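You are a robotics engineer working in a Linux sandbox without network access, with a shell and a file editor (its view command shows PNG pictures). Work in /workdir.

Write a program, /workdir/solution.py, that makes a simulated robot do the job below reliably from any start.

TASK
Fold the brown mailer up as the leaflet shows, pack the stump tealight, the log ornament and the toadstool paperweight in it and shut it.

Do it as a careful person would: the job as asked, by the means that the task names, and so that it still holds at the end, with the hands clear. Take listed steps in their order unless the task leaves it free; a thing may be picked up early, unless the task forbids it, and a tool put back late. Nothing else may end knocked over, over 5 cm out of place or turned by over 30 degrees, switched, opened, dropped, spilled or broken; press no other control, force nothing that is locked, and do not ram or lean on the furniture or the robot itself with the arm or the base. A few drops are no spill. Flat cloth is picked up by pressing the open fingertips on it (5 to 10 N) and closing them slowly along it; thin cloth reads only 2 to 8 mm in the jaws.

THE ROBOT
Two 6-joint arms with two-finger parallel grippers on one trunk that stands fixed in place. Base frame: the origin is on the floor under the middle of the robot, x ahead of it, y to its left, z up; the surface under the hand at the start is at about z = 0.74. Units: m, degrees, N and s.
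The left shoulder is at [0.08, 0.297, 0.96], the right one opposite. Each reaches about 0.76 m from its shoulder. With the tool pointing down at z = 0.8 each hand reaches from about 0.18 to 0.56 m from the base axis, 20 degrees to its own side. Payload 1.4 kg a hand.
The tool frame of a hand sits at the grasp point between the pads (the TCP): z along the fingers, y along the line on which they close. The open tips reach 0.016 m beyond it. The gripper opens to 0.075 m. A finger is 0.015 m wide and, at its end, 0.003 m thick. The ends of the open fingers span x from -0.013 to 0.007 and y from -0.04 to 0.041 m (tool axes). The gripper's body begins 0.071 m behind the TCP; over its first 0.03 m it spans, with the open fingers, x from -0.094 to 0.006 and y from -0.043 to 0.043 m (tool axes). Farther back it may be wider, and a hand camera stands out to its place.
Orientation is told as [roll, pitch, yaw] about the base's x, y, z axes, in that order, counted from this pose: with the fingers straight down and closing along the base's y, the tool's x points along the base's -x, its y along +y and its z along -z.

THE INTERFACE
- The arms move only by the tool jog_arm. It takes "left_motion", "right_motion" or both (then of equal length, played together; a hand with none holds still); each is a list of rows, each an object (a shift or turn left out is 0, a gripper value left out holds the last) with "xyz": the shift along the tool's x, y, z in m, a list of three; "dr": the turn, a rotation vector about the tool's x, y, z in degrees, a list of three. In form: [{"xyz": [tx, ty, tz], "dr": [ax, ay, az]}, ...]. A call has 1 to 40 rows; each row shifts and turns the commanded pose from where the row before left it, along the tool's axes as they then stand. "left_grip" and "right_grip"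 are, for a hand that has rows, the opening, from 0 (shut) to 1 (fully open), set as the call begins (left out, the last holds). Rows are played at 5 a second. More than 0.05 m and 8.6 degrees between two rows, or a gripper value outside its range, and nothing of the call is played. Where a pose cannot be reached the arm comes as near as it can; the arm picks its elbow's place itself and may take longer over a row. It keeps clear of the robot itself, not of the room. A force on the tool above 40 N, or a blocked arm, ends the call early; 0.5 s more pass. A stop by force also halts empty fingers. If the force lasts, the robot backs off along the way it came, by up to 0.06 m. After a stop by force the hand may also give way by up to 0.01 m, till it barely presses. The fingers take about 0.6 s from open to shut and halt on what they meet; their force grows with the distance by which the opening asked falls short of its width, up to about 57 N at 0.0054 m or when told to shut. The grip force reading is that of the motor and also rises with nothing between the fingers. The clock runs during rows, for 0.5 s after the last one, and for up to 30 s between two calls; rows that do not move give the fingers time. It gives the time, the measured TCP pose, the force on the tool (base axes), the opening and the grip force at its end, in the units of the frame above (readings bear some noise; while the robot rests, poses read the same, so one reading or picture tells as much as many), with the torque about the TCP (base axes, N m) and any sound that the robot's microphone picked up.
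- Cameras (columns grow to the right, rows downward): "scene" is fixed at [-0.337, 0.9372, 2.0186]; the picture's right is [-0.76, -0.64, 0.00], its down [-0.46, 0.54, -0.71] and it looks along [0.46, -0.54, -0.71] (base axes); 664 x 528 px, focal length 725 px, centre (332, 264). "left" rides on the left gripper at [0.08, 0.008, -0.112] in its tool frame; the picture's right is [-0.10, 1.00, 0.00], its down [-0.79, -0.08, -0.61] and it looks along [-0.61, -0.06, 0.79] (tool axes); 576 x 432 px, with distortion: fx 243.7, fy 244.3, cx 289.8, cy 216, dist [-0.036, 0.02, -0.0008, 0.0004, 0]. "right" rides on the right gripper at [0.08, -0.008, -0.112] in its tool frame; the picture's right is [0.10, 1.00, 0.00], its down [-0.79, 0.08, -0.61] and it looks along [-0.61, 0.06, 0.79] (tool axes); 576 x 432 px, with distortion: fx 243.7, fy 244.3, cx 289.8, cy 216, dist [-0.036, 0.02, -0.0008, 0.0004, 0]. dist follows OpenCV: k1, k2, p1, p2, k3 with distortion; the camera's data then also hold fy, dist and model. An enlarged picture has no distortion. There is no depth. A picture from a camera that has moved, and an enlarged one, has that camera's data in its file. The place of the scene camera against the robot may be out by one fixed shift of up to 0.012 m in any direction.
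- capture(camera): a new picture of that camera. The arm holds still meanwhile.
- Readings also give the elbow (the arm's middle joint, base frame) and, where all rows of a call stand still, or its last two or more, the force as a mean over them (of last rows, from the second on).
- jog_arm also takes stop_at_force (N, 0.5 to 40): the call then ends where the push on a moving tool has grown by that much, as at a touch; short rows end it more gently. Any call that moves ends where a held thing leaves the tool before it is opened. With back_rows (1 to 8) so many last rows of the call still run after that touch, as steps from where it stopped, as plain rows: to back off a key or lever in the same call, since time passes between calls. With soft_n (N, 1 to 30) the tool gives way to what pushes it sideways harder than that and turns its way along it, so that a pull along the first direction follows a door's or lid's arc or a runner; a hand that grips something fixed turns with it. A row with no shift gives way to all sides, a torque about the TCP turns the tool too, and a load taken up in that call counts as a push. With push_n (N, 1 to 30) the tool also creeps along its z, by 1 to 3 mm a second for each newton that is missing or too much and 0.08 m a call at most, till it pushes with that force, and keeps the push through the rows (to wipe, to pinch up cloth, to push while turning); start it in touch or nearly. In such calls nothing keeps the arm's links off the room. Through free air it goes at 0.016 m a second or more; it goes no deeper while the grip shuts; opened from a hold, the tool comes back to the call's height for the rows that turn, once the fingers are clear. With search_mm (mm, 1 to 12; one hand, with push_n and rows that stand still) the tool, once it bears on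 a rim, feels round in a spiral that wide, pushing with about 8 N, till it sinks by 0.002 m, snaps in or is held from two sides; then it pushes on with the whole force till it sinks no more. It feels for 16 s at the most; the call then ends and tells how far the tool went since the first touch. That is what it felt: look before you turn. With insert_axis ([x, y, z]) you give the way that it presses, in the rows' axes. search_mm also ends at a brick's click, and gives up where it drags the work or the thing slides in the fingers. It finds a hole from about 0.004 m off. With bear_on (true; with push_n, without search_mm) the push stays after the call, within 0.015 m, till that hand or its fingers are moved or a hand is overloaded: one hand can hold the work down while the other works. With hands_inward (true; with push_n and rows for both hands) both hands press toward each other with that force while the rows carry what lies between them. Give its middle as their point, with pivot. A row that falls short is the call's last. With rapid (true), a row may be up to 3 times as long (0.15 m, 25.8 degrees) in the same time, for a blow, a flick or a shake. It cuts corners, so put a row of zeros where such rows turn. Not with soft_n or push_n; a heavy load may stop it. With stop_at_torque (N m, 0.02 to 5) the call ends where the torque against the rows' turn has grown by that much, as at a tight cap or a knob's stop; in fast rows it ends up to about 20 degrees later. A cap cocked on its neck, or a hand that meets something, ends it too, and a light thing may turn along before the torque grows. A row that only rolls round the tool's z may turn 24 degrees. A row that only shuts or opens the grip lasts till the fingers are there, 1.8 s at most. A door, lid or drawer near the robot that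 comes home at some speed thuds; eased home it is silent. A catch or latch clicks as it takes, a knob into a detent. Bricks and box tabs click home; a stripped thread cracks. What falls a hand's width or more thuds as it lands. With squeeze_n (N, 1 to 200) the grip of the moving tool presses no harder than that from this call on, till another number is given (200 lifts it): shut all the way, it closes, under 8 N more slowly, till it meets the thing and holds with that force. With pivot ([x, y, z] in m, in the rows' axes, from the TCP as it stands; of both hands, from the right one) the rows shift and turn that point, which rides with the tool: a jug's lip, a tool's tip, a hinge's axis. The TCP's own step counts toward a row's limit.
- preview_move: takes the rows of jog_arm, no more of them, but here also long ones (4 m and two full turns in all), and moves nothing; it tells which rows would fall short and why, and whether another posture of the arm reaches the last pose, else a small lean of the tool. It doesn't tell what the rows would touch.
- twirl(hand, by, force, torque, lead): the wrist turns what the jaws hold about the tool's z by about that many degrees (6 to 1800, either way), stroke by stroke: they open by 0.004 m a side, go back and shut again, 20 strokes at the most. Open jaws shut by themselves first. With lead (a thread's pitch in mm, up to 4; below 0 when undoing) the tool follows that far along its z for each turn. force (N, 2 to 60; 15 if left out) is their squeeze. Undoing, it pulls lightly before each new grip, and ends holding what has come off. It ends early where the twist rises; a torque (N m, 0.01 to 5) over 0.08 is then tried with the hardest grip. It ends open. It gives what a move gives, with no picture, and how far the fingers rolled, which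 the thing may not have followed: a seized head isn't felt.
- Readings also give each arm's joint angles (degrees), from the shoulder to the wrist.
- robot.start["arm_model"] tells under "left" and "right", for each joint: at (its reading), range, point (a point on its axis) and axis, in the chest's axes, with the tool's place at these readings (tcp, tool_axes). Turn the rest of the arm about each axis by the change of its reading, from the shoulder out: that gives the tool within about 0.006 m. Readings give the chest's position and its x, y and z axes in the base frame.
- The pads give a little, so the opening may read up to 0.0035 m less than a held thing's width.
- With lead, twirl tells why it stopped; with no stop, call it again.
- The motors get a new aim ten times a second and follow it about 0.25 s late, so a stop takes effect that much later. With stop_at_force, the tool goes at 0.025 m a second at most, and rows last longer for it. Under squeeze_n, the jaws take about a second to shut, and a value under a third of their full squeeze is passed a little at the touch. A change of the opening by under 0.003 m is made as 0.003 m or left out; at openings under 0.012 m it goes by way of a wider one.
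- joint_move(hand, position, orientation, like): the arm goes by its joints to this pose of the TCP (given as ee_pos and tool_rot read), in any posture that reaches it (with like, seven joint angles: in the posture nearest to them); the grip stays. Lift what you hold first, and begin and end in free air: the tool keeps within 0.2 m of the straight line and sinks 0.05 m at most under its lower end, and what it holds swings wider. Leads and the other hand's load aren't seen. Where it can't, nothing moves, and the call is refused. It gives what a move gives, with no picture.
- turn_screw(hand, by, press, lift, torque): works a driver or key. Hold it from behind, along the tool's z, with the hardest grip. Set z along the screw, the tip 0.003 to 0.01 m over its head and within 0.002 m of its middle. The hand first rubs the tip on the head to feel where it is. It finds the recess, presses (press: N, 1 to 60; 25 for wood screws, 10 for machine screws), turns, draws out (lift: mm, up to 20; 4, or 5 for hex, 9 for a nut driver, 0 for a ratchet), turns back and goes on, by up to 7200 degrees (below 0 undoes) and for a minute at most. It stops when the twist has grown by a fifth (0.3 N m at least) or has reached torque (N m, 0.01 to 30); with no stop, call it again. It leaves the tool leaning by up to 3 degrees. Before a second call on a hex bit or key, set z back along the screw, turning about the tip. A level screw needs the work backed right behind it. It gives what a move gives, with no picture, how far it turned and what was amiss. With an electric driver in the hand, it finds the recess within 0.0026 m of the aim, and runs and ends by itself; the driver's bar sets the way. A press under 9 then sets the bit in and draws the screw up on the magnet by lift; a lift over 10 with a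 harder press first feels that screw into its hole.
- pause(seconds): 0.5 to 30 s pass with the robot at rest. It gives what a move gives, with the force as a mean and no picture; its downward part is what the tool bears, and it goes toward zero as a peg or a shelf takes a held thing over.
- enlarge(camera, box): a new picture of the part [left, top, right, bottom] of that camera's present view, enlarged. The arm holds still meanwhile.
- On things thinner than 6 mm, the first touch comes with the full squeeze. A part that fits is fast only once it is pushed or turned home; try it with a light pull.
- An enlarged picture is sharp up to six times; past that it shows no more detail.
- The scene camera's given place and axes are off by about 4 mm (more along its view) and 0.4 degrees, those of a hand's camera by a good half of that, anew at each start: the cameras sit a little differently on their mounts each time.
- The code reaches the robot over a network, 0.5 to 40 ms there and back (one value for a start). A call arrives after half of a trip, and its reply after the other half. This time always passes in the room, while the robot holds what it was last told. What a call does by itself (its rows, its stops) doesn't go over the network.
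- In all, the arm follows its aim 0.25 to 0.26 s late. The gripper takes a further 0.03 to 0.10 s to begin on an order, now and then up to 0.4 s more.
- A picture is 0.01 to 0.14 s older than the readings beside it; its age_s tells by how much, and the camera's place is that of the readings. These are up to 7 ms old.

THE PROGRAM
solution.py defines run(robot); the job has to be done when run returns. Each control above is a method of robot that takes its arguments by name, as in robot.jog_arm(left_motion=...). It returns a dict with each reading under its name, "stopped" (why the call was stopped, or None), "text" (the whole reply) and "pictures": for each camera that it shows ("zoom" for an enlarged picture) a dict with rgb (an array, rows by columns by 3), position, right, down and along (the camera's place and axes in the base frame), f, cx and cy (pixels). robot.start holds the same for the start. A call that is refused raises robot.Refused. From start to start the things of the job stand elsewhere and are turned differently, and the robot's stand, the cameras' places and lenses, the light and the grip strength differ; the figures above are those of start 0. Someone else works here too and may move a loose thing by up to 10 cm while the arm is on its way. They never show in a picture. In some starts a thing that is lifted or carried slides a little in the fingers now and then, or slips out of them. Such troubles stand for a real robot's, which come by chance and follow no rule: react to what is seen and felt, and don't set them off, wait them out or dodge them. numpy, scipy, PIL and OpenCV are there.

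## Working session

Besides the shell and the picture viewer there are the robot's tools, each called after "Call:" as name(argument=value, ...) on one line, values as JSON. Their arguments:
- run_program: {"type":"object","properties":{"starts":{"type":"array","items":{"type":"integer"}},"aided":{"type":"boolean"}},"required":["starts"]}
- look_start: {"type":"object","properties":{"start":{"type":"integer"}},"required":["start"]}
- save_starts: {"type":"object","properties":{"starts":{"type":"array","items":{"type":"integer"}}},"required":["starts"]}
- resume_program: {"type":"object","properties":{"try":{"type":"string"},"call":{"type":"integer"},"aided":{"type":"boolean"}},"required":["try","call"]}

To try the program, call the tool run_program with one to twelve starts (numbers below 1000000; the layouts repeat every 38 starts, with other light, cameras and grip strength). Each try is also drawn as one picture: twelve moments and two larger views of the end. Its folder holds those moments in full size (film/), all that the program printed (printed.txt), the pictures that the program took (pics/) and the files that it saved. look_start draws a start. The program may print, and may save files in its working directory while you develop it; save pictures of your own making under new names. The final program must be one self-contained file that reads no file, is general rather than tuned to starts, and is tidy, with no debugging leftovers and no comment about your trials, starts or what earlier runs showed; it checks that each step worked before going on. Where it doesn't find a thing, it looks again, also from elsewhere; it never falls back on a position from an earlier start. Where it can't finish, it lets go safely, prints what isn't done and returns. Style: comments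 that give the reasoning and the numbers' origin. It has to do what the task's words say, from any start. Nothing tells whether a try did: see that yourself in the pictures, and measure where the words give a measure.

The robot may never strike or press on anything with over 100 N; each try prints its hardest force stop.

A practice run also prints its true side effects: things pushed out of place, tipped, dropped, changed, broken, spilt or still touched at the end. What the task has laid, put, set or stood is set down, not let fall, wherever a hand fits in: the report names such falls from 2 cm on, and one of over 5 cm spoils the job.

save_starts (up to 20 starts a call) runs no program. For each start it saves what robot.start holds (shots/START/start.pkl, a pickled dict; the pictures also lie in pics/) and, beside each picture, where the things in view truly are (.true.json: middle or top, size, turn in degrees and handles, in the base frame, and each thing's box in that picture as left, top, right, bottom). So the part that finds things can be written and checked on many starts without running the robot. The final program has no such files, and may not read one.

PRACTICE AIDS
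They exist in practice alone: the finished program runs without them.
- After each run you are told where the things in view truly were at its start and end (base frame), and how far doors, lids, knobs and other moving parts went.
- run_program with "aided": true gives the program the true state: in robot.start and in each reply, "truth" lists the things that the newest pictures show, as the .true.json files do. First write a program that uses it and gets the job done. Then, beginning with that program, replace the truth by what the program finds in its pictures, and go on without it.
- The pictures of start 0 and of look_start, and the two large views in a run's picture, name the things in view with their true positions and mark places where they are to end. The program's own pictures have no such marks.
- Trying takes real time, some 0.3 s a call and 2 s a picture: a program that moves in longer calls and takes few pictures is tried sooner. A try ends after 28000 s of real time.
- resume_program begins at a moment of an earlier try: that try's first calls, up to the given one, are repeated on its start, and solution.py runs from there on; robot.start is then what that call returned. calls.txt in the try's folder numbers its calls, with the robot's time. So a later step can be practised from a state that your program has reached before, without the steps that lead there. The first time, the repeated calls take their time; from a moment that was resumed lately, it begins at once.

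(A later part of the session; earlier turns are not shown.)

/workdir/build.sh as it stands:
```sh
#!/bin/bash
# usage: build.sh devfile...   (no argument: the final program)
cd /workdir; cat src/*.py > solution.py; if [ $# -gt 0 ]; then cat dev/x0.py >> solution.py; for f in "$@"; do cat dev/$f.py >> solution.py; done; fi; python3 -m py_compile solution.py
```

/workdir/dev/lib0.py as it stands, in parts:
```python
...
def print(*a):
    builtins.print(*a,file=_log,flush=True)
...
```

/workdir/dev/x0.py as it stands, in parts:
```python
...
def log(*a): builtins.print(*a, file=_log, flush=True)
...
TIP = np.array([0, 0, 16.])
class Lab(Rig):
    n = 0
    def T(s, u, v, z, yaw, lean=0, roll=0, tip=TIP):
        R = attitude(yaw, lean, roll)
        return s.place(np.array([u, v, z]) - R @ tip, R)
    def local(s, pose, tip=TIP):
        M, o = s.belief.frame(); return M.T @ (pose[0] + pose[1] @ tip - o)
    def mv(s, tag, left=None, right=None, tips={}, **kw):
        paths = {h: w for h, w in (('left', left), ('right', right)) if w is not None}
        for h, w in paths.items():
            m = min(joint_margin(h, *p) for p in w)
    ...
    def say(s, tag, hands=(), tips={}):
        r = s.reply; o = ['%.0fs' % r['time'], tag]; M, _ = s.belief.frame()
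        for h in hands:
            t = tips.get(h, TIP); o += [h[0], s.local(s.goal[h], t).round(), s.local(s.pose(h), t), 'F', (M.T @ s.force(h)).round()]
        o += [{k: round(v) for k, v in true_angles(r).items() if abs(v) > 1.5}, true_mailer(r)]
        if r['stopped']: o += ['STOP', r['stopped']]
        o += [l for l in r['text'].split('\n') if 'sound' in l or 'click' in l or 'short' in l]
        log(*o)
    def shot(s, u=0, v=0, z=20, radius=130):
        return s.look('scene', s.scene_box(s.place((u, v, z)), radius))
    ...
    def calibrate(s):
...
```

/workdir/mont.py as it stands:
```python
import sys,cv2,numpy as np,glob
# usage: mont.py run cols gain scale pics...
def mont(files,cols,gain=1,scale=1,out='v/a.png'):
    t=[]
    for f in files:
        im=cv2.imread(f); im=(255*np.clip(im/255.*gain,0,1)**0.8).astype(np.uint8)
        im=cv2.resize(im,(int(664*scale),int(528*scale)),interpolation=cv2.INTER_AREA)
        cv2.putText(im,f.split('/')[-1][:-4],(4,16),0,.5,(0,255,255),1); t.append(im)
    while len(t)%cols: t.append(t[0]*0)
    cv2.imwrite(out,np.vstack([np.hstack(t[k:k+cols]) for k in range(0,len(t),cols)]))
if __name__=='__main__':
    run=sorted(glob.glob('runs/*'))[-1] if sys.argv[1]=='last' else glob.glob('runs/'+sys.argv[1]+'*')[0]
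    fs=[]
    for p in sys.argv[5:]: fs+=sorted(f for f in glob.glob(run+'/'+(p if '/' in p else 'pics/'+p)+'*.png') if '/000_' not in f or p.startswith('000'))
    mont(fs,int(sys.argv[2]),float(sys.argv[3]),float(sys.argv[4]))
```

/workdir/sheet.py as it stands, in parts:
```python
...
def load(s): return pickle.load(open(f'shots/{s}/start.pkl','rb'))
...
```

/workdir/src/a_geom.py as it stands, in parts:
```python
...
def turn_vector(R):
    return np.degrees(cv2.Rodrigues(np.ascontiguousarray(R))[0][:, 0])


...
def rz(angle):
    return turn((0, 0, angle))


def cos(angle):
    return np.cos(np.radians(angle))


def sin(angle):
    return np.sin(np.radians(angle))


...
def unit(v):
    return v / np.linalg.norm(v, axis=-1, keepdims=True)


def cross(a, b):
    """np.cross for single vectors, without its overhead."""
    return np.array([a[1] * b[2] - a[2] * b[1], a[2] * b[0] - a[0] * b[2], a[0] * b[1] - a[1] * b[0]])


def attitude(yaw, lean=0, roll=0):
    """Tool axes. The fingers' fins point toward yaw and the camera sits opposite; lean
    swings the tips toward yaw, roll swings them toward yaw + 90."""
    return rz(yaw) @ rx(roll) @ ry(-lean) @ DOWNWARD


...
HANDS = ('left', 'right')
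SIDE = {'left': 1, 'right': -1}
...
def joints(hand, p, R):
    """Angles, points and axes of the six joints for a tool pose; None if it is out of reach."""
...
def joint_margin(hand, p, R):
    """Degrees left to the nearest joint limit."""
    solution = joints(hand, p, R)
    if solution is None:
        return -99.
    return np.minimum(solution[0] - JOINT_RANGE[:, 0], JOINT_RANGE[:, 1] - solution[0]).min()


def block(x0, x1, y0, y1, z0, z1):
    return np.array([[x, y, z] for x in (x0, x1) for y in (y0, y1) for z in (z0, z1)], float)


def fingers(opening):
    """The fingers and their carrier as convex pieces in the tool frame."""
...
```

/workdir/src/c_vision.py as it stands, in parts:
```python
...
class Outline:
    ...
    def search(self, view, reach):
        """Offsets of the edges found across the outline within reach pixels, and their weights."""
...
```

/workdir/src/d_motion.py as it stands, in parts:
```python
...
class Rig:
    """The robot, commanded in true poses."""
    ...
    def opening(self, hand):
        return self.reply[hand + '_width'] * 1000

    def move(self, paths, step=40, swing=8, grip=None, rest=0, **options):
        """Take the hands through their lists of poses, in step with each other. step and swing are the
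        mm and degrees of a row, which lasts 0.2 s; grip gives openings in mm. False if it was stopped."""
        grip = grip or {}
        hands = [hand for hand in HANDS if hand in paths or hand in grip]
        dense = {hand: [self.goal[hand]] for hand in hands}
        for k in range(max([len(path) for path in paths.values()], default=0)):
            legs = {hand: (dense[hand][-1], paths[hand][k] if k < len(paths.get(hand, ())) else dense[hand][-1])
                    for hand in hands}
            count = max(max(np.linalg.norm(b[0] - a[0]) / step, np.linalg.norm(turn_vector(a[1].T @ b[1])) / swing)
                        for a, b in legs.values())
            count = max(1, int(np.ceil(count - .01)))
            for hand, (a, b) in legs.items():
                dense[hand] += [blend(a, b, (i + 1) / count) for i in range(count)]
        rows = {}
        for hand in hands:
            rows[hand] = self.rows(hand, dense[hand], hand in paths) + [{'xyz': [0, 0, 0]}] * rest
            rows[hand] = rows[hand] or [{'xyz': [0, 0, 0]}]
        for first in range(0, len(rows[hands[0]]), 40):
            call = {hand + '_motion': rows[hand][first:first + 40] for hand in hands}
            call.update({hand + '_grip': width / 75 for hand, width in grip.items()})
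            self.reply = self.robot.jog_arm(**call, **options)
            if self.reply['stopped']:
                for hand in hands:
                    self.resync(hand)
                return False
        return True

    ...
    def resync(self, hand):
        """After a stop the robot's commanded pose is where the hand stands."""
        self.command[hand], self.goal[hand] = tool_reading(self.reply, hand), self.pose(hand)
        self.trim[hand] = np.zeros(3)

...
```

```bash
cd /workdir && cat runs/011*/log.txt
```

```text
blank [ 412.    8. -102.] 0.61939305 0.574468085106383 0.6400709219858156 [ 407.    4. -101.    0.  741.]
cal l 0.70 [ 16.  -11.   -7.5] miss [-4.1  4.7  5. ] r 0.81 [11.5  3.   4.3] miss [-4.7 -9.2  2.3]
cal l 0.86 [-8.2  8.7 -4.2] miss [-3.5  5.3  0.6] r 0.80 [-5.8 -4.4 -1.7] miss [-5.  -6.4 -0.8]
cal l 0.70 [-2.4  0.4  3.3] miss [-1.7  5.5  2.6] r 0.80 [ 0.6  0.5 -4.1] miss [-3.4 -7.   2.7]
cal l 0.66 [ 2.8 -1.5  5.9] miss [ 2.5  6.4 -1.9] r 0.69 [2.  0.6 1.8] miss [ 0.7 -7.9  2.4]
cal l 0.71 [-0.6 -1.2  1.4] miss [-1.2  7.2  1. ] r 0.75 [0.  1.3 1.6] miss [-0.8 -6.8  2.4]
cal l 0.24 [0. 0. 0.] miss [-27.4   2.6  -7.9] r 0.83 [ 0.2 -0.1  0.8] miss [-27.6  -3.8   2.5]
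mailer [ 417.9    5.9 -101.2] [ 407.    4. -101.    0.  741.]
20s up l [-40.  -0.  80.] [-40.  -26.5  82.3] F [ 0.  1. -0.] r [216.  -0.  84.] [220.7 -34.4  71.3] F [-0.  2. -1.] {} [ 407.    4. -101.    0.  741.]
21s down l [-40.  -0. -12.] [-24.6 -20.1   9.8] F [-2. -2.  6.] r [228.  -0.  -2.] [224.9 -35.7   2.4] F [ 7. -2. 17.] {} [ 407.    3. -101.    0.  741.]
23s in r [203.  -0.  -2.] [222.7 -36.1   2.7] F [14. -2. 21.] {} [ 407.    3. -101.    0.  741.]
25s lift r [199.  -0.  40.] [216.  -37.7  22. ] F [ 4.  0. -1.] {'inner+': 5, 'top+': 5, 'outer+': 4} [ 408.    4. -101.    0.  741.]
28s lift r [167.  -0.  89.] [175.9 -30.   79.7] F [ 0.  0. -1.] {} [ 408.    4. -101.    0.  741.]
30s off r [241.   0.  28.] [237.5 -34.9  15.6] F [0. 0. 1.] {} [ 408.    4. -101.    0.  741.]
31s push60 r [195. -29.   5.] [195.2 -28.8   4.6] F [-2. -2.  0.] {} [ 419.   28. -102.    0.  741.] STOP stopped in row 7 (right hand): the force on the tool passed its limit at 40 N (the readings are from after the stop); the commanded pose is now the measured one
34s back r [223.  -0.  13.] [221.6   1.7  13.5] F [ 0. -0.  0.] {} [ 421.   34. -103.    0.  741.]
37s push75 r [106.   0.  48.] [105.5  -1.7  44.4] F [ 0. -0. -1.] {} [ 421.   34. -103.    0.  741.]
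40s back r [223.  -0.  13.] [220.4   0.3  14.1] F [-0. -1.  0.] {} [ 421.   34. -103.    0.  741.]
43s push90 r [93. -0. 49.] [94.2 -1.1 49.4] F [ 1. -1.  0.] {} [ 421.   34. -103.    0.  742.]
46s back r [223.  -0.  13.] [220.1   1.4  14.1] F [ 0. -1. -0.] {} [ 421.   34. -103.    0.  741.]
49s push105 r [81. -0. 48.] [81.  -2.1 49.2] F [ 1. -1.  1.] {} [ 421.   34. -103.    0.  741.]
52s back r [223.  -0.  13.] [221.2   1.   14.2] F [0. 0. 0.] {} [ 421.   34. -103.    0.  741.]
56s push120 r [69. -0. 43.] [69.7 -2.  44.2] F [ 1. -1.  0.] {} [ 421.   34. -103.    0.  741.]
59s back r [223.  -0.  13.] [221.8   1.7  14.5] F [-0. -1.  1.] {} [ 421.   34. -103.    0.  741.]
68s wait {} [ 421.   34. -103.    0.  741.]
blank [372.  28. -75.] 0.74005294 0.6152482269503546 0.7163120567375887 [375.  24. -74.   0. 741.]
cal l 0.81 [-4.3  2.9  0.8] miss [-1.3  1.7  1.1] r 0.82 [1.7 3.  0.5] miss [ 0.9 -2.4  1.4]
cal l 0.82 [-0.1 -0.   0.2] miss [-77.7  -2.3  62.8] r 0.83 [-1.9 -0.8 -0.5] miss [-61.3  11.1  51.6]
cal l 0.80 [-2.1 -1.2 -1.6] miss [-47.9 -49.3  78.1] r 0.72 [2.8 0.1 1.2] miss [-36.9  47.6  66.8]
cal l 0.79 [ 0.5 -0.6  0.9] miss [ -0.6 -46.9  71.2] r 0.75 [-1.4 -2.2  2. ] miss [10.  43.3 66.1]
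cal l 0.80 [ 0.  -0.6  0.9] miss [  3.1 -44.4  70.3] r 0.85 [0.1 0.4 0.1] miss [13.  40.4 59.7]
cal l 0.79 [ 0.8  0.7 -0. ] miss [-53.6 -38.7  36.7] r 0.86 [ 0.  -0.1 -0.8] miss [-42.5  48.8  36. ]
mailer [373.5  23.2 -74.4] [375.  24. -74.   0. 741.]
17s up l [-25.  40.  80.] [-12.3  65.9 152.5] F [ 0.  1. -0.] r [ 126. -112.   84.] [  17.8 -111.4  179.4] F [-0.  1.  0.] {} [375.  24. -74.   0. 741.]
18s up l [25. 40. 80.] [ 23.4 101.6 160. ] F [-1. -2.  0.] r [  25. -122.   80.] [-51.5 -56.2 225.8] F [ 1. -2. -1.] {} [375.  24. -74.   0. 741.]
20s down l [ 25.  40. -12.] [71.  63.2 92.9] F [0. 0. 0.] r [  25. -122.   -2.] [-107.   -66.2  167.3] F [ 1. -0.  1.] {} [375.  24. -74.   0. 741.]
22s in r [ 25. -99.  -2.] [-97.  -51.4 152.4] F [ 1. -2. -0.] {} [375.  24. -74.   0. 741.]
24s lift r [ 25. -89.  31.] [-72.1 -37.  168.8] F [-0. -0. -1.] {} [375.  24. -74.   0. 741.]
26s lift r [ 25. -78.  43.] [-59.8 -26.8 175.2] F [-0. -1. -0.] {} [375.  24. -74.   0. 741.]
27s off r [  25. -132.   46.] [-78.8 -66.4 204.7] F [-1.  2.  0.] {} [375.  24. -74.   0. 741.]
30s push75 r [ 25. -66.  48.] [-50.4 -17.8 174.5] F [ 0. -2. -0.] {} [375.  24. -74.   0. 741.]
32s back r [  25. -126.   21.] [-93.  -64.9 184.5] F [-1.  1. -0.] {} [375.  24. -74.   0. 741.]
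35s push90 r [ 25. -54.  50.] [-43.9  -9.6 167.4] F [ 0. -1. -0.] {} [375.  24. -74.   0. 741.]
38s back r [  25. -126.   21.] [-93.1 -64.9 183.9] F [-0.  0. -1.] {} [375.  24. -74.   0. 741.]
40s push105 r [ 25. -42.  48.] [-39.2  -1.1 159.5] F [ 1. -2. -0.] {} [375.  24. -74.   0. 741.]
43s back r [  25. -126.   21.] [-93.1 -65.1 183.7] F [-0.  1. -1.] {} [375.  24. -74.   0. 741.]
46s push120 r [ 25. -30.  43.] [-37.5   6.4 151.3] F [ 1. -2.  0.] {} [375.  24. -74.   0. 741.]
49s back r [  25. -126.   21.] [-93.4 -65.2 182.8] F [-1.  2. -0.] {} [375.  24. -74.   0. 741.]
52s push135 r [ 25. -20.  35.] [-40.2  13.  141.5] F [ 0. -1.  1.] {} [375.  24. -74.   0. 741.]
55s back r [  25. -126.   21.] [-93.5 -65.6 183.6] F [-1.  2. -0.] {} [375.  24. -74.   0. 741.]
64s wait {} [375.  24. -74.   0. 741.]
```

```bash
cd /workdir && head -c 2500 runs/011_start25/calls.txt; echo; python3 mont.py 011_start25 4 1.6 0.5 'film/*' ; ls runs/011_start25/film
```

```text
1 1.6 s jog_arm
2 1.6 s capture
3 2.0 s enlarge
4 4.4 s jog_arm
5 4.5 s capture
6 4.6 s capture
7 5.6 s jog_arm
8 5.7 s capture
9 5.8 s capture
10 7.6 s jog_arm
11 7.6 s capture
12 7.8 s capture
13 9.2 s jog_arm
14 9.2 s capture
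15 9.3 s capture
16 11.8 s jog_arm
17 11.8 s capture
18 11.9 s capture
19 13.6 s jog_arm
20 13.6 s capture
21 13.7 s capture
22 16.7 s jog_arm
23 18.5 s jog_arm
24 20.0 s jog_arm
25 20.1 s capture
26 21.8 s jog_arm
27 23.8 s jog_arm
28 23.8 s enlarge
29 25.6 s jog_arm
30 25.6 s enlarge
31 27.2 s jog_arm
32 30.1 s jog_arm
33 30.2 s enlarge
34 32.4 s jog_arm
35 35.1 s jog_arm
36 35.2 s enlarge
37 37.5 s jog_arm
38 40.5 s jog_arm
39 40.5 s enlarge
40 43.1 s jog_arm
41 46.2 s jog_arm
42 46.3 s enlarge
43 49.1 s jog_arm
44 52.4 s jog_arm
45 52.5 s enlarge
46 55.4 s jog_arm
47 64.0 s pause

00_0s.png
01_2s.png
02_8s.png
03_20s.png
04_20s.png
05_26s.png
06_32s.png
07_38s.png
08_43s.png
09_55s.png
10_64s.png
11_64s.png
```

```bash
cd /workdir && python3 - <<'E'
s=open('dev/x0.py').read()
s=s.replace("class Lab(Rig):\n    n = 0\n","""class Spy:
    def __init__(s, robot): s.robot = robot; s.n = 0; s.start = robot.start; s.Refused = robot.Refused
    def __getattr__(s, name):
        def call(**kw):
            r = getattr(s.robot, name)(**kw); s.n += 1
            odd = [l for l in r['text'].split('\\n') if l and not l.startswith(('time', 'left_', 'right_', 'chest', 'left joints allow', 'right joints allow'))]
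            if odd and name not in ('capture', 'enlarge'): log('   #%d' % s.n, name, len(kw.get('left_motion', kw.get('right_motion', ()))), ' | '.join(odd)[:400])
            return r
        return call
class Lab(Rig):
    n = 0
    def __init__(s, robot): super().__init__(Spy(robot))
""")
s=s.replace("        if r['stopped']: o += ['STOP', r['stopped']]\n        o += [l for l in r['text'].split('\\n') if 'sound' in l or 'click' in l or 'short' in l]\n","")
open('dev/x0.py','w').write(s)
E
cat > dev/x2.py <<'E'
def run(robot):
    s = Lab(robot); s.calibrate()
E
./build.sh x2
```

```text
(no output)
```

Call:
run_program(starts=[25])

```text
start 25: the program ran to its end; ended at 14 s after 21 calls; force stops 0; side effects: none; picture: runs/012_start25/film.png
truly, at the start (base frame, m): brown mailer middle [0.375, 0.024, 0.741], turned -74.0 degrees; stump tealight middle [0.395, 0.351, 0.75], turned 171.0 degrees; brown mailer inside top [0.379, 0.025, 0.743], turned -74.0 degrees; log ornament middle [0.594, 0.3, 0.75], turned 91.0 degrees; toadstool paperweight middle [0.539, -0.203, 0.75], turned -149.0 degrees; brown mailer left inner wall middle [0.325, 0.205, 0.741], turned to 0.0 degrees (shut 90.0, open 0.0); brown mailer left wall top middle [0.333, 0.174, 0.741], turned to 0.0 degrees (shut 90.0, open 0.0); brown mailer left outer wall middle [0.342, 0.142, 0.741], turned to -0.0 degrees (shut 90.0, open 0.0); brown mailer left back ear middle [0.424, 0.155, 0.741], turned to 0.0 degrees (shut 90.0, open 0.0); brown mailer left front ear middle [0.265, 0.111, 0.741], turned to -0.0 degrees (shut 90.0, open 0.0); brown mailer left lid wing middle [0.507, 0.168, 0.741], turned to 0.0 degrees (shut 90.0, open 0.0); brown mailer back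 wall middle [0.456, 0.046, 0.741], turned to -0.0 degrees (shut 90.0, open 0.0); brown mailer lid middle [0.534, 0.068, 0.741], turned to -0.0 degrees (shut 90.0, open 0.0); brown mailer front wall middle [0.295, 0.002, 0.741], turned to -0.0 degrees (shut 90.0, open 0.0); resin scale middle [0.38, -0.72, 0.887], turned -90.0 degrees; brown mailer tuck flap middle [0.61, 0.089, 0.741], turned to -0.0 degrees (shut 90.0, open 0.0)
truly, at the end (base frame, m): brown mailer middle [0.375, 0.024, 0.741], turned -74.0 degrees; stump tealight middle [0.395, 0.351, 0.75], turned 171.0 degrees; brown mailer inside top [0.379, 0.025, 0.743], turned -74.0 degrees; log ornament middle [0.594, 0.3, 0.75], turned 91.0 degrees; brown mailer left back ear middle [0.424, 0.155, 0.741], turned to 0.0 degrees (shut 90.0, open 0.0); brown mailer left outer wall middle [0.342, 0.142, 0.741], turned to -0.0 degrees (shut 90.0, open 0.0); brown mailer right outer wall middle [0.408, -0.095, 0.741], turned to -0.0 degrees (shut 90.0, open 0.0); brown mailer left wall top middle [0.333, 0.174, 0.741], turned to 0.0 degrees (shut 90.0, open 0.0); brown mailer back wall middle [0.456, 0.046, 0.741], turned to -0.0 degrees (shut 90.0, open 0.0); brown mailer right back ear middle [0.485, -0.064, 0.741], turned to 0.0 degrees (shut 90.0, open 0.0); brown mailer right wall top middle [0.417, -0.126, 0.741], turned to 0.0 degrees (shut 90.0, open 0.0); brown mailer front wall middle [0.295, 0.002, 0.741], turned to -0.0 degrees (shut 90.0, open 0.0); brown mailer right front ear middle [0.326, -0.108, 0.741], turned to -0.0 degrees (shut 90.0, open 0.0); brown mailer left inner wall middle [0.325, 0.205, 0.741], turned to 0.0 degrees (shut 90.0, open 0.0); brown mailer left front ear middle [0.265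, 0.111, 0.741], turned to -0.0 degrees (shut 90.0, open 0.0); brown mailer left lid wing middle [0.507, 0.168, 0.741], turned to 0.0 degrees (shut 90.0, open 0.0)
truly, parts that move: brown mailer left inner wall turns from 90 (shut) to 0 (open) degrees: 0 at the start, 0 to 0 on the way, 0 at the end; brown mailer left wall top turns from 90 (shut) to 0 (open) degrees: 0 at the start, 0 to 0 on the way, 0 at the end; brown mailer left outer wall turns from 90 (shut) to 0 (open) degrees: -0 at the start, -0 to -0 on the way, -0 at the end; brown mailer left back ear turns from 90 (shut) to 0 (open) degrees: 0 at the start, 0 to 0 on the way, 0 at the end; brown mailer left front ear turns from 90 (shut) to 0 (open) degrees: -0 at the start, -0 to -0 on the way, -0 at the end; brown mailer left lid wing turns from 90 (shut) to 0 (open) degrees: 0 at the start, 0 to 0 on the way, 0 at the end; brown mailer back wall turns from 90 (shut) to 0 (open) degrees: -0 at the start, -0 to -0 on the way, -0 at the end; brown mailer lid turns from 90 (shut) to 0 (open) degrees: -0 at the start, -0 to -0 on the way, -0 at the end
```

```bash
cd /workdir && cat runs/012*/log.txt
```

```text
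blank [372.  28. -75.] 0.74005294 0.6152482269503546 0.7163120567375887 None
cal l 0.81 [-4.7  3.4  1.4] miss [-1.3  1.1  0.7] r 0.83 [1.9 2.8 0.3] miss [ 0.9 -0.7  0.9]
   #7 jog_arm 8 left hand out of reach, approached as far as the arm can: row 1 (row 1: the arm would meet the other arm; short by 0.012 m and 7.0 degrees)
cal l 0.81 [ 0.3 -0.2 -0.2] miss [-77.8  -2.3  63.7] r 0.83 [-1.1 -0.6 -0.2] miss [-61.8  10.8  50. ]
cal l 0.79 [-2.3 -1.3 -0.3] miss [-47.  -49.4  79. ] r 0.72 [1.6 0.1 0.3] miss [-37.5  49.4  67.2]
   #13 jog_arm 8 left hand out of reach, approached as far as the arm can: row 4 (row 4: the arm would meet the other arm; short by 0.005 m and 5.0 degrees) | right hand out of reach, approached as far as the arm can: row 4 (row 4: the arm would meet the other arm; short by 0.007 m and 8.0 degrees)
cal l 0.79 [ 0.7 -0.7  0.3] miss [ -0.7 -47.7  72.5] r 0.76 [-1.2 -2.1  2. ] miss [ 9.4 44.7 66.7]
cal l 0.80 [-0.1 -0.5  0.4] miss [  3.1 -45.2  72.9] r 0.85 [0.3 0.5 0.1] miss [11.9 40.6 60.4]
   #19 jog_arm 6 right hand out of reach, approached as far as the arm can: row 4 (row 4: joint 4 at its end (1 is at the shoulder); short by 0.01 m and 5.0 degrees)
cal l 0.78 [ 0.3  0.4 -1.3] miss [-54.1 -38.8  39.1] r 0.86 [ 0.4 -0.2 -0.4] miss [-44.   50.1  36.6]
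mailer [373.9  23.4 -74.4] None
```

```bash
cd /workdir && python3 - <<'E'
s=open('src/d_motion.py').read()
s=s.replace("""            if self.reply['stopped']:
                for hand in hands:""","""            if self.reply['stopped'] or 'out of reach' in self.reply['text']:
                for hand in hands:""")
s=s.replace('"""After a stop the robot','"""After a stop, or a row that fell short, the robot')
open('src/d_motion.py','w').write(s)
E
cat > dev/x2.py <<'E'
def run(robot):
    s = Rig(robot); rng = np.random.default_rng(int(robot.start['left_ee_pos'][0]*1e4)); out = []
    s.belief.x[:] = 0
    s.move({h: [(np.array([330, 230 * SIDE[h], 900.]), attitude(-30 * SIDE[h]))] for h in HANDS}, grip={'left': 0, 'right': 0})
    for k in range(330):
        if k == 220: s.move({}, grip={'left': 75, 'right': 75}, rest=3)
        while True:
            c = np.array([rng.uniform(330, 460), rng.uniform(-40, 40), 0]); a = rng.uniform(-50, 50); d = rz(a) @ [0, 1., 0]
            R = {h: attitude(-SIDE[h] * rng.uniform(-30, 130), rng.uniform(-5, 45), rng.uniform(-40, 40)) for h in HANDS}
            p = {h: c + d * SIDE[h] * 140 + [0, 0, rng.uniform(760, 830)] for h in HANDS}
            if all(joint_margin(h, p[h] - d * SIDE[h] * t, R[h]) > 4 for h in HANDS for t in (0, 70, 140)): break
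        rows = {}
        for h in HANDS:
            p0, R0 = s.command[h]
            rows[h + '_motion'] = [{'xyz': (R0.T @ (p[h] - p0) / 1000).tolist(), 'dr': turn_vector(R0.T @ R[h]).tolist()}] + [{'xyz': (R[h].T @ (-d * SIDE[h] * .0036)).tolist()}] * 39
        try: t = robot.preview_move(**rows)['text']
        except Exception as e: t = 'REF ' + str(e)
        out.append(dict(p=p, R=R, d=d, text=t, w=s.opening('left')))
        if k < 3: log(t[:900])
    pickle.dump(out, open('probe.pkl', 'wb'))
E
./build.sh x2
```

```text
(no output)
```

Call:
run_program(starts=[25], aided=true)

```text
start 25: the program ran to its end; ended at 15 s after 332 calls; force stops 0; side effects: none; picture: runs/013_start25/film.png
truly, at the start (base frame, m): brown mailer middle [0.375, 0.024, 0.741], turned -74.0 degrees; stump tealight middle [0.395, 0.351, 0.75], turned 171.0 degrees; brown mailer inside top [0.379, 0.025, 0.743], turned -74.0 degrees; log ornament middle [0.594, 0.3, 0.75], turned 91.0 degrees; toadstool paperweight middle [0.539, -0.203, 0.75], turned -149.0 degrees; brown mailer left inner wall middle [0.325, 0.205, 0.741], turned to 0.0 degrees (shut 90.0, open 0.0); brown mailer left wall top middle [0.333, 0.174, 0.741], turned to 0.0 degrees (shut 90.0, open 0.0); brown mailer left outer wall middle [0.342, 0.142, 0.741], turned to -0.0 degrees (shut 90.0, open 0.0); brown mailer left back ear middle [0.424, 0.155, 0.741], turned to 0.0 degrees (shut 90.0, open 0.0); brown mailer left front ear middle [0.265, 0.111, 0.741], turned to -0.0 degrees (shut 90.0, open 0.0); brown mailer left lid wing middle [0.507, 0.168, 0.741], turned to 0.0 degrees (shut 90.0, open 0.0); brown mailer back wall middle [0.456, 0.046, 0.741], turned to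 -0.0 degrees (shut 90.0, open 0.0); brown mailer lid middle [0.534, 0.068, 0.741], turned to -0.0 degrees (shut 90.0, open 0.0); brown mailer front wall middle [0.295, 0.002, 0.741], turned to -0.0 degrees (shut 90.0, open 0.0); resin scale middle [0.38, -0.72, 0.887], turned -90.0 degrees; brown mailer tuck flap middle [0.61, 0.089, 0.741], turned to -0.0 degrees (shut 90.0, open 0.0)
truly, at the end (base frame, m): brown mailer middle [0.375, 0.024, 0.741], turned -74.0 degrees; stump tealight middle [0.395, 0.351, 0.75], turned 171.0 degrees; brown mailer inside top [0.379, 0.025, 0.743], turned -74.0 degrees; log ornament middle [0.594, 0.3, 0.75], turned 91.0 degrees; toadstool paperweight middle [0.539, -0.203, 0.75], turned -149.0 degrees; brown mailer left inner wall middle [0.325, 0.205, 0.741], turned to 0.0 degrees (shut 90.0, open 0.0); brown mailer left wall top middle [0.333, 0.174, 0.741], turned to 0.0 degrees (shut 90.0, open 0.0); brown mailer left outer wall middle [0.342, 0.142, 0.741], turned to -0.0 degrees (shut 90.0, open 0.0); brown mailer left back ear middle [0.424, 0.155, 0.741], turned to 0.0 degrees (shut 90.0, open 0.0); brown mailer right inner wall middle [0.425, -0.157, 0.741], turned to 0.0 degrees (shut 90.0, open 0.0); brown mailer right front ear middle [0.326, -0.108, 0.741], turned to -0.0 degrees (shut 90.0, open 0.0); brown mailer left front ear middle [0.265, 0.111, 0.741], turned to -0.0 degrees (shut 90.0, open 0.0); brown mailer right wall top middle [0.417, -0.126, 0.741], turned to 0.0 degrees (shut 90.0, open 0.0); brown mailer right outer wall middle [0.408, -0.095, 0.741], turned to -0.0 degrees (shut 90.0, open 0.0); brown mailer left lid wing middle [0.507, 0.168, 0.741], turned to 0.0 degrees (shut 90.0, open 0.0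); brown mailer back wall middle [0.456, 0.046, 0.741], turned to -0.0 degrees (shut 90.0, open 0.0)
truly, parts that move: brown mailer left inner wall turns from 90 (shut) to 0 (open) degrees: 0 at the start, 0 to 0 on the way, 0 at the end; brown mailer left wall top turns from 90 (shut) to 0 (open) degrees: 0 at the start, 0 to 0 on the way, 0 at the end; brown mailer left outer wall turns from 90 (shut) to 0 (open) degrees: -0 at the start, -0 to -0 on the way, -0 at the end; brown mailer left back ear turns from 90 (shut) to 0 (open) degrees: 0 at the start, 0 to 0 on the way, 0 at the end; brown mailer left front ear turns from 90 (shut) to 0 (open) degrees: -0 at the start, -0 to -0 on the way, -0 at the end; brown mailer left lid wing turns from 90 (shut) to 0 (open) degrees: 0 at the start, 0 to 0 on the way, 0 at the end; brown mailer back wall turns from 90 (shut) to 0 (open) degrees: -0 at the start, -0 to -0 on the way, -0 at the end; brown mailer lid turns from 90 (shut) to 0 (open) degrees: -0 at the start, -0 to -0 on the way, -0 at the end
```

```bash
cd /workdir && cat runs/013*/log.txt
```

```text
left hand would fall short: row 18 (row 18: the arm would meet the other arm; short by 0.003 m and 0.0 degrees; another posture of the arm reaches the last pose)
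every row is in reach
every row is in reach
```

```bash
cd /workdir && cat > col.py <<'E'
import pickle,re,itertools
for f in('a_geom',): exec(open(f'/workdir/src/{f}.py').read())
np.set_printoptions(precision=1,suppress=True,linewidth=200)
from scipy.optimize import nnls
def cdist(A,B):
    "distance between convex hulls (0 if they meet), Gilbert/Wolfe with nnls"
    v=A.mean(0)-B.mean(0); S=[]
    for _ in range(25):
        w=A[np.argmin(A@v)]-B[np.argmax(B@v)]
        if S and v@v-v@w<1e-3*np.linalg.norm(v)+1e-6: break
        S.append(w); M=np.array(S); l=nnls(np.r_[M.T,np.full((1,len(S)),1e4)],np.r_[0,0,0,1e4])[0]; v=l@M/l.sum(); S=[s for s,k in zip(S,l) if k>0]
        if v@v<1e-4: return 0.
    return np.linalg.norm(v)
def cyl(cx,cy,r,z0,z1): return np.array([[cx+r*np.cos(a),cy+r*np.sin(a),z] for a in np.arange(12)*np.pi/6 for z in(z0,z1)])
def hand_pieces(hand,w):
    F=fingers(w); y=8*SIDE[hand]
    c=np.array([80,y,-112.]); al=np.array([-.61,-.06*y/8,.79]); r=np.array([-.1*y/8,1,0]); d=np.cross(al,r)
    return {'plate':(F[0],0),'tip+':(F[1],0),'root+':(F[2],0),'tip-':(F[3],0),'root-':(F[4],0),'motor':(cyl(-44,0,30,-135,-90),0),'nub':(block(-96,-73,-15,15,-115,-90),0),
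      'cam':(np.array([c+al*a+r*b+d*e for a in(0,-24) for b in(-12,12) for e in(-12,12)]),0),'stick':(np.array([c-al*12,[-15,0,-135.]]),5)}
def arm_pieces(hand,p,R,w):
    P={k:(v@R.T+p,r) for k,(v,r) in hand_pieces(hand,w).items()}
    q,pt,ax=joints(hand,p,R)
    P['j6']=(np.array([p+R@[-44,0,-140],p+R@[-44,0,-170]]),30)
    P['j5']=(np.array([pt[4]-ax[4]*5,pt[4]-ax[4]*45]),30)
    P['j4']=(np.array([pt[3]-ax[3]*10,pt[3]+ax[3]*10]),30)
    P['l4']=(np.array([pt[3],pt[4]-ax[4]*40]),28)
    P['fore']=(np.array([pt[3],pt[2]+60*np.cross(unit(pt[3]-pt[2]),ax[2])]),25)
    P['upper']=(pt[1:3],32)
    return P
def nearest(A,B,skip=()):
    best=(1e9,None,None); L=[]
    for a,(pa,ra) in A.items():
        ca=pa.mean(0); sa=np.linalg.norm(pa-ca,axis=1).max()+ra
        for b,(pb,rb) in B.items():
            if a in skip or b in skip or (a,b) in skip: continue
            cb=pb.mean(0); L.append((np.linalg.norm(ca-cb)-sa-np.linalg.norm(pb-cb,axis=1).max()-rb,a,b))
    for lo,a,b in sorted(L):
        if lo>best[0]: break
        d=cdist(A[a][0],B[b][0])-A[a][1]-B[b][1]
        if d<best[0]: best=(d,a,b)
    return best
if __name__=='__main__':
    D=pickle.load(open('runs/013_start25/probe.pkl','rb')); G={}; free=[]
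    for d in D:
        m=re.search(r'row (\d+): ([^;)]*)',d['text']); 
        def at(k): return nearest(*[arm_pieces(h,d['p'][h]-d['d']*SIDE[h]*3.6*k,d['R'][h],d['w']) for h in HANDS])
        if not m: free.append(round(at(39)[0])); continue
        k=int(m[1])
        if k==1 or 'other arm' not in m[2]: G.setdefault(m[2]+str(k==1),[]).append(round(at(0)[0])); continue
        x,a,b=at(k-1.5); G.setdefault('/'.join(sorted([a.strip('+-'),b.strip('+-')]))+(' open' if d['w']>9 else ''),[]).append(round(x))
    for k,v in sorted(G.items()): print(k,sorted(v))
    print('free',sorted(free))
E
python3 col.py
```

```text
j5/root open [0]
j6/nub [22]
j6/plate [-30, -11, 4, 10, 10, 47]
j6/root [-3, -3, 63]
j6/root open [-10, -7, 15]
l4/plate [-7]
nub/plate [38, 48]
nub/root open [15]
plate/plate [0, 0, 0, 0, 0, 7, 9, 20, 42]
plate/root [0, 0, 0, 0, 0, 43]
plate/root open [0, 7]
plate/stick [-5]
plate/tip [0, 0, 23]
root/root [0, 0, 0, 0]
root/stick [-4]
root/tip [0]
root/tip open [0, 0, 1, 15]
the arm would meet the other armTrue [53]
the arm would meet the robot's bodyTrue [81, 95, 100, 109, 110, 110, 122, 130, 136, 147, 157, 172, 172, 176, 177, 196, 255]
tip/tip [0]
free [-58, -57, -57, -56, -54, -54, -53, -53, -52, -51, -51, -51, -51, -49, -49, -49, -49, -49, -49, -48, -48, -48, -47, -47, -47, -46, -45, -45, -45, -45, -44, -44, -44, -44, -44, -44, -42, -42, -42, -42, -42, -40, -39, -39, -39, -38, -38, -38, -37, -37, -37, -36, -36, -35, -35, -35, -35, -35, -34, -33, -33, -32, -32, -31, -30, -30, -30, -30, -30, -30, -30, -30, -30, -30, -30, -30, -30, -30, -30, -30, -30, -30, -30, -30, -30, -30, -30, -30, -30, -30, -30, -30, -29, -29, -29, -29, -29, -29, -28, -27, -27, -27, -27, -27, -26, -26, -26, -25, -25, -25, -25, -25, -25, -24, -24, -24, -24, -23, -23, -23, -22, -22, -21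, -21, -21, -21, -21, -21, -20, -19, -19, -19, -19, -19, -18, -18, -18, -18, -17, -16, -15, -15, -15, -15, -15, -14, -14, -14, -14, -14, -13, -13, -12, -12, -10, -10, -10, -10, -10, -9, -9, -9, -8, -8, -7, -7, -7, -6, -6, -5, -5, -5, -5, -5, -5, -5, -5, -5, -5, -4, -4, -4, -4, -2, -2, -2, -1, -1, -1, 0, 0, 0, 0, 0, 0, 0, 0, 0, 0, 0, 0, 0, 0, 0, 0, 0, 0, 0, 0, 0, 0, 0, 0, 0, 0, 0, 0, 0, 0, 0, 0, 0, 0, 0, 0, 0, 0, 0, 0, 0, 0, 0, 0, 0, 0, 0, 0, 0, 0, 0, 0, 0, 0, 0, 0, 0, 0, 0, 0, 0, 0, 0, 0, 0, 0, 0, 0, 0, 0, 0, 0, 0]
```

```bash
cd /workdir && cat > t_probe.py <<'E'
from col import *
D=pickle.load(open('runs/013_start25/probe.pkl','rb')); G={}; free=[]
for d in D:
  for h in HANDS:
    o='left' if h=='right' else 'right'
    m=re.search(h+r' hand would fall short: rows? [^(]*\(row (\d+): ([^;)]*)',d['text'])
    O=arm_pieces(o,np.array([330,230*SIDE[o],900.]),attitude(-30*SIDE[o]),d['w'])
    def at(k): return nearest(arm_pieces(h,d['p'][h]-d['d']*SIDE[h]*3.6*k,d['R'][h],d['w']),O)
    if not m: x=at(39); free.append((round(x[0]),x[1]+'/'+x[2])); continue
    k=int(m[1])
    if k==1 or 'other arm' not in m[2]: continue
    x,a,b=at(k-1.5); G.setdefault('/'.join(([a.strip('+-'),b.strip('+-')]))+(' open' if d['w']>9 else ''),[]).append(round(x))
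for k,v in sorted(G.items()): print(k,sorted(v))
print('free',sorted(free)[:25])
for d in D:
    if 'body' in d['text']:
        h=d['text'].split()[0]; P=arm_pieces(h,d['p'][h],d['R'][h],0); print(h,[(k,v[0][v[0][:,0].argmin()].round()) for k,v in P.items() if v[0][:,0].min()<215 and k not in('upper','fore')][:2],d['text'][-95:-50])
E
python3 t_probe.py | cut -c1-420 | head -40
```

```text
j4/plate [63, 94, 98, 116, 142, 143, 152, 174]
j4/root open [121]
j6/plate [119, 139, 166, 179, 188]
j6/root open [109, 157]
nub/plate [75, 85, 176]
nub/root open [124, 159]
plate/plate [79, 81, 106, 117, 129, 129, 138, 142, 146, 148, 149, 156, 156, 156, 166, 169, 173, 177, 185, 192, 195, 195, 204, 230]
plate/root open [136, 176]
plate/tip [113]
root/root open [79, 147, 157, 160]
free [(5, 'j6/root+'), (10, 'j4/plate'), (11, 'j4/plate'), (17, 'j6/root-'), (21, 'j6/plate'), (22, 'j6/root+'), (23, 'j6/root-'), (24, 'j4/plate'), (26, 'j4/plate'), (27, 'j4/root-'), (29, 'j4/plate'), (30, 'j6/root+'), (31, 'j4/plate'), (31, 'j6/root+'), (33, 'nub/plate'), (33, 'plate/tip-'), (34, 'j6/plate'), (34, 'j6/plate'), (34, 'j6/root+'), (35, 'j4/plate'), (36, 'j6/root-'), (36, 'nub/root+'), (37, 'j6/root-'
left [('cam', array([157.,  85., 811.])), ('stick', array([176.,  77., 814.]))] ot's body; short by 0.024 m and 10.0 degrees;
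right [('plate', array([ 154., -150.,  850.])), ('tip+', array([ 202., -129.,  810.]))] bot's body; short by 0.006 m and 3.0 degrees;
left [('plate', array([181., 102., 840.])), ('root+', array([208., 143., 839.]))] bot's body; short by 0.028 m and 7.0 degrees;
right [('cam', array([156., -81., 861.])), ('stick', array([172., -68., 863.]))] bot's body; short by 0.006 m and 2.0 degrees;
left [('cam', array([148., 127., 845.])), ('stick', array([165., 125., 857.]))]  other arm; short by 0.004 m and 0.0 degrees;
left [('cam', array([117., 143., 862.])), ('stick', array([136., 152., 863.]))]  other arm; short by 0.003 m and 0.0 degrees;
left [] ot's body; short by 0.017 m and 10.0 degrees;
left [('plate', array([175., 174., 851.])), ('tip+', array([206., 140., 821.]))] bot's body; short by 0.004 m and 1.0 degrees;
left [('cam', array([147., 165., 852.])), ('stick', array([163., 161., 864.]))] bot's body; short by 0.006 m and 4.0 degrees;
left [('cam', array([146., 114., 859.])), ('stick', array([164., 111., 870.]))] ose from here; it does with the tool turned b
left [('cam', array([154.,  78., 802.])), ('stick', array([171.,  72., 814.]))] ot's body; short by 0.037 m and 17.0 degrees;
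right [('cam', array([ 157., -145.,  856.])), ('stick', array([ 175., -148.,  866.]))] bot's body; short by 0.003 m and 1.0 degrees;
left [('plate', array([158.,  42., 832.])), ('tip+', array([213.,  77., 821.]))] pose from here; it does with the tool turned 
right [('plate', array([179., -94., 890.])), ('tip+', array([213., -84., 847.]))] obot's body; short by 0.03 m and 7.0 degrees;
left [('plate', array([203., 119., 889.])), ('motor', array([207.,  76., 925.]))] bot's body; short by 0.021 m and 8.0 degrees;
left [('plate', array([198.,  86., 842.])), ('root-', array([214., 102., 817.]))] ot's body; short by 0.062 m and 15.0 degrees;
left [('cam', array([156., 253., 838.])), ('stick', array([176., 252., 839.]))] bot's body; short by 0.011 m and 2.0 degrees;
left [('plate', array([203., 131., 840.])), ('motor', array([201., 149., 894.]))] bot's body; short by 0.032 m and 9.0 degrees;
```

```bash
cd /workdir && cat > t_probe.py <<'E'
from col import *
import collections
D=pickle.load(open('runs/013_start25/probe.pkl','rb'))
print(collections.Counter(re.sub(r'[\d.]+','#',d['text'])[:150] for d in D).most_common(6))
rows=[]
for d in D:
    m=re.search(r'row (\d+): ([^;)]*)',d['text'])
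    if m and ('other arm' not in m[2] or m[1]=='1'): continue
    k=int(m[1]) if m else 40
    A,B=[arm_pieces(h,d['p'][h]-d['d']*SIDE[h]*3.6*(k-1),d['R'][h],d['w']) for h in HANDS]
    rows.append((k,bool(m),d['text'][:1],[round(cdist(A[a][0],B[b][0])) for a,b in(('j6','j6'),('j5','j5'),('j4','j4'),('l4','l4'),('motor','motor'),('fore','fore'))],round(np.linalg.norm(d['p']['left']-d['p']['right']-2*d['d']*3.6*(k-1)))))
for r in sorted(r for r in rows if r[1])[::2]: print(r)
print(np.min([r[3] for r in rows if not r[1]],0))
E
python3 t_probe.py | cut -c1-900
```

```text
[('every row is in reach', 262), ('left hand would fall short: row # (row #: the arm would meet the other arm; short by # m and # degrees; another posture of the arm reaches the last po', 29), ('right hand would fall short: row # (row #: the arm would meet the other arm; short by # m and # degrees; another posture of the arm reaches the last p', 19), ('left hand would fall short: row #, #, #, #, #, #, #, #, #, #, #, #, #, #, #, #, #, #, #, #, #, #, #, #, #, #, #, #, #, #, #, #, #, #, #, #, #, #, #, #', 4), ("right hand would fall short: row #, # (row #: the arm would meet the robot's body; short by # m and # degrees; another posture of the arm reaches the ", 2), ('left hand would fall short: row # (row #: the arm would meet the other arm; short by # m and # degrees; no clear posture reaches the last pose from he', 2)]
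(7, True, 'l', [138, 143, 126, 139, 85, 139], 237)
(12, True, 'r', [110, 129, 157, 160, 60, 171], 201)
(15, True, 'l', [146, 152, 141, 138, 80, 150], 186)
(18, True, 'l', [121, 139, 114, 130, 53, 130], 158)
(18, True, 'r', [128, 152, 163, 172, 79, 173], 166)
(19, True, 'l', [120, 142, 170, 155, 88, 171], 158)
(19, True, 'r', [130, 143, 133, 148, 60, 148], 152)
(21, True, 'r', [124, 149, 144, 160, 55, 160], 136)
(22, True, 'l', [123, 141, 131, 140, 67, 145], 144)
(22, True, 'l', [142, 150, 163, 178, 80, 178], 130)
(22, True, 'r', [128, 150, 129, 146, 40, 146], 129)
(23, True, 'r', [154, 178, 162, 178, 72, 178], 127)
(25, True, 'l', [128, 127, 129, 137, 55, 139], 108)
(27, True, 'l', [125, 150, 177, 185, 38, 192], 96)
(28, True, 'l', [126, 124, 151, 156, 58, 159], 86)
(28, True, 'r', [125, 145, 132, 144, 40, 141], 88)
(29, True, 'l', [107, 131, 160, 165, 16, 173], 84)
(29, True, 'r', [112, 140, 128, 144, 16, 144], 80)
(30, True, 'l', [133, 132, 154, 164, 57, 158], 76)
(32, True, 'r', [132, 140, 158, 166, 40, 128], 65)
(34, True, 'l', [49, 68, 85, 68, 9, 90], 68)
(35, True, 'l', [123, 141, 177, 169, 40, 188], 40)
(37, True, 'l', [101, 121, 169, 151, 9, 177], 31)
(38, True, 'l', [112, 139, 152, 160, 23, 162], 27)
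(39, True, 'r', [103, 129, 153, 158, 13, 165], 17)
[ 7  2 10  3  0  5]
```

```bash
cd /workdir && cat > t_probe.py <<'E'
from col import *
D=pickle.load(open('runs/013_start25/probe.pkl','rb'))
T=[];F=[]
def segs(h,p,R):
    q,pt,ax=joints(h,p,R); g=lambda x,z:p+R@[x,0,z]
    return {'fore':pt[2:4],'l4':pt[3:5],'l5':np.array([pt[4],g(-44,-130)]),'w-tcp':np.array([pt[4],p]),'body':np.array([g(-44,-130),g(-44,-80)]),'w':pt[4:5],'j4':pt[3:4],'w-half':np.array([pt[4],(p+pt[4])/2])}
for d in D:
    m=re.search(r'row (\d+): ([^;)]*)',d['text'])
    if m and ('other arm' not in m[2] or m[1]=='1'): continue
    k=int(m[1]) if m else 40
    A,B=[segs(h,d['p'][h]-d['d']*SIDE[h]*3.6*(k-1),d['R'][h]) for h in HANDS]
    M={(a,b):min(cdist(A[a],B[b]),cdist(A[b],B[a])) for a,b in itertools.combinations_with_replacement(A,2)}
    (T if m else F).append(M)
for k in T[0]:
    v=np.sort([M[k] for M in T]); print(k,v[[0,1,2,4,8,12,24,36,-3,-1]].round(),end='\n')
E
python3 t_probe.py | cut -c1-200 | head -40
```

```text
('fore', 'fore') [ 93. 116. 126. 131. 142. 147. 160. 175. 208. 223.]
('fore', 'l4') [ 40. 116. 118. 126. 133. 138. 146. 158. 181. 204.]
('fore', 'l5') [ 40. 113. 118. 129. 136. 144. 149. 158. 183. 198.]
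('fore', 'w-tcp') [ 40. 116. 118. 131. 140. 144. 150. 160. 185. 202.]
('fore', 'body') [ 57. 108. 124. 131. 142. 145. 157. 165. 183. 195.]
('fore', 'w') [ 40. 118. 125. 131. 140. 144. 150. 160. 202. 204.]
('fore', 'j4') [ 93. 116. 126. 131. 142. 147. 160. 175. 208. 223.]
('fore', 'w-half') [ 40. 116. 118. 131. 140. 144. 150. 160. 185. 202.]
('l4', 'l4') [ 36. 116. 118. 122. 126. 130. 137. 143. 181. 203.]
('l4', 'l5') [ 34. 108. 108. 109. 114. 117. 124. 134. 156. 178.]
('l4', 'w-tcp') [ 26.  79.  99. 112. 117. 118. 127. 136. 150. 169.]
('l4', 'body') [ 36.  80.  98.  99. 103. 105. 117. 131. 144. 152.]
('l4', 'w') [ 36. 118. 121. 124. 127. 131. 138. 144. 181. 203.]
('l4', 'j4') [ 40. 116. 118. 131. 138. 140. 147. 158. 202. 204.]
('l4', 'w-half') [ 26.  87.  99. 112. 117. 118. 127. 136. 150. 169.]
('l5', 'l5') [ 46.  92.  95.  99. 104. 109. 119. 128. 151. 181.]
('l5', 'w-tcp') [ 21.  79.  83.  88.  96. 102. 114. 122. 140. 159.]
('l5', 'body') [ 43.  72.  73.  79.  84.  92. 104. 117. 141. 144.]
('l5', 'w') [ 46. 108. 108. 110. 115. 118. 125. 135. 156. 181.]
('l5', 'j4') [ 40. 114. 118. 132. 141. 144. 149. 158. 189. 198.]
('l5', 'w-half') [ 23.  83.  87.  88.  97. 102. 116. 123. 141. 163.]
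('w-tcp', 'w-tcp') [ 10.  14.  23.  25.  39.  65.  91. 120. 148. 151.]
('w-tcp', 'body') [ 14.  54.  58.  62.  65.  75.  95. 106. 143. 144.]
('w-tcp', 'w') [ 28.  79.  99. 112. 117. 118. 127. 137. 150. 169.]
('w-tcp', 'j4') [ 40. 116. 118. 136. 142. 144. 150. 160. 185. 206.]
('w-tcp', 'w-half') [ 25.  55.  58.  64.  74.  81. 107. 121. 150. 151.]
('body', 'body') [ 45.  52.  55.  61.  64.  78. 104. 113. 140. 160.]
('body', 'w') [ 43.  80.  98.  99. 103. 105. 117. 131. 144. 152.]
('body', 'j4') [ 57. 108. 124. 131. 144. 146. 157. 165. 183. 195.]
('body', 'w-half') [ 25.  58.  61.  63.  74.  79.  99. 115. 143. 144.]
('w', 'w') [ 69. 121. 122. 125. 130. 134. 139. 147. 181. 211.]
('w', 'j4') [ 40. 118. 131. 136. 142. 144. 150. 160. 204. 208.]
('w', 'w-half') [ 28.  87.  99. 112. 117. 118. 127. 137. 150. 169.]
('j4', 'j4') [ 93. 116. 130. 139. 144. 149. 165. 178. 208. 223.]
('j4', 'w-half') [ 40. 116. 118. 136. 142. 144. 150. 160. 185. 206.]
('w-half', 'w-half') [ 26.  67.  73.  76.  86.  92. 113. 125. 150. 163.]
```

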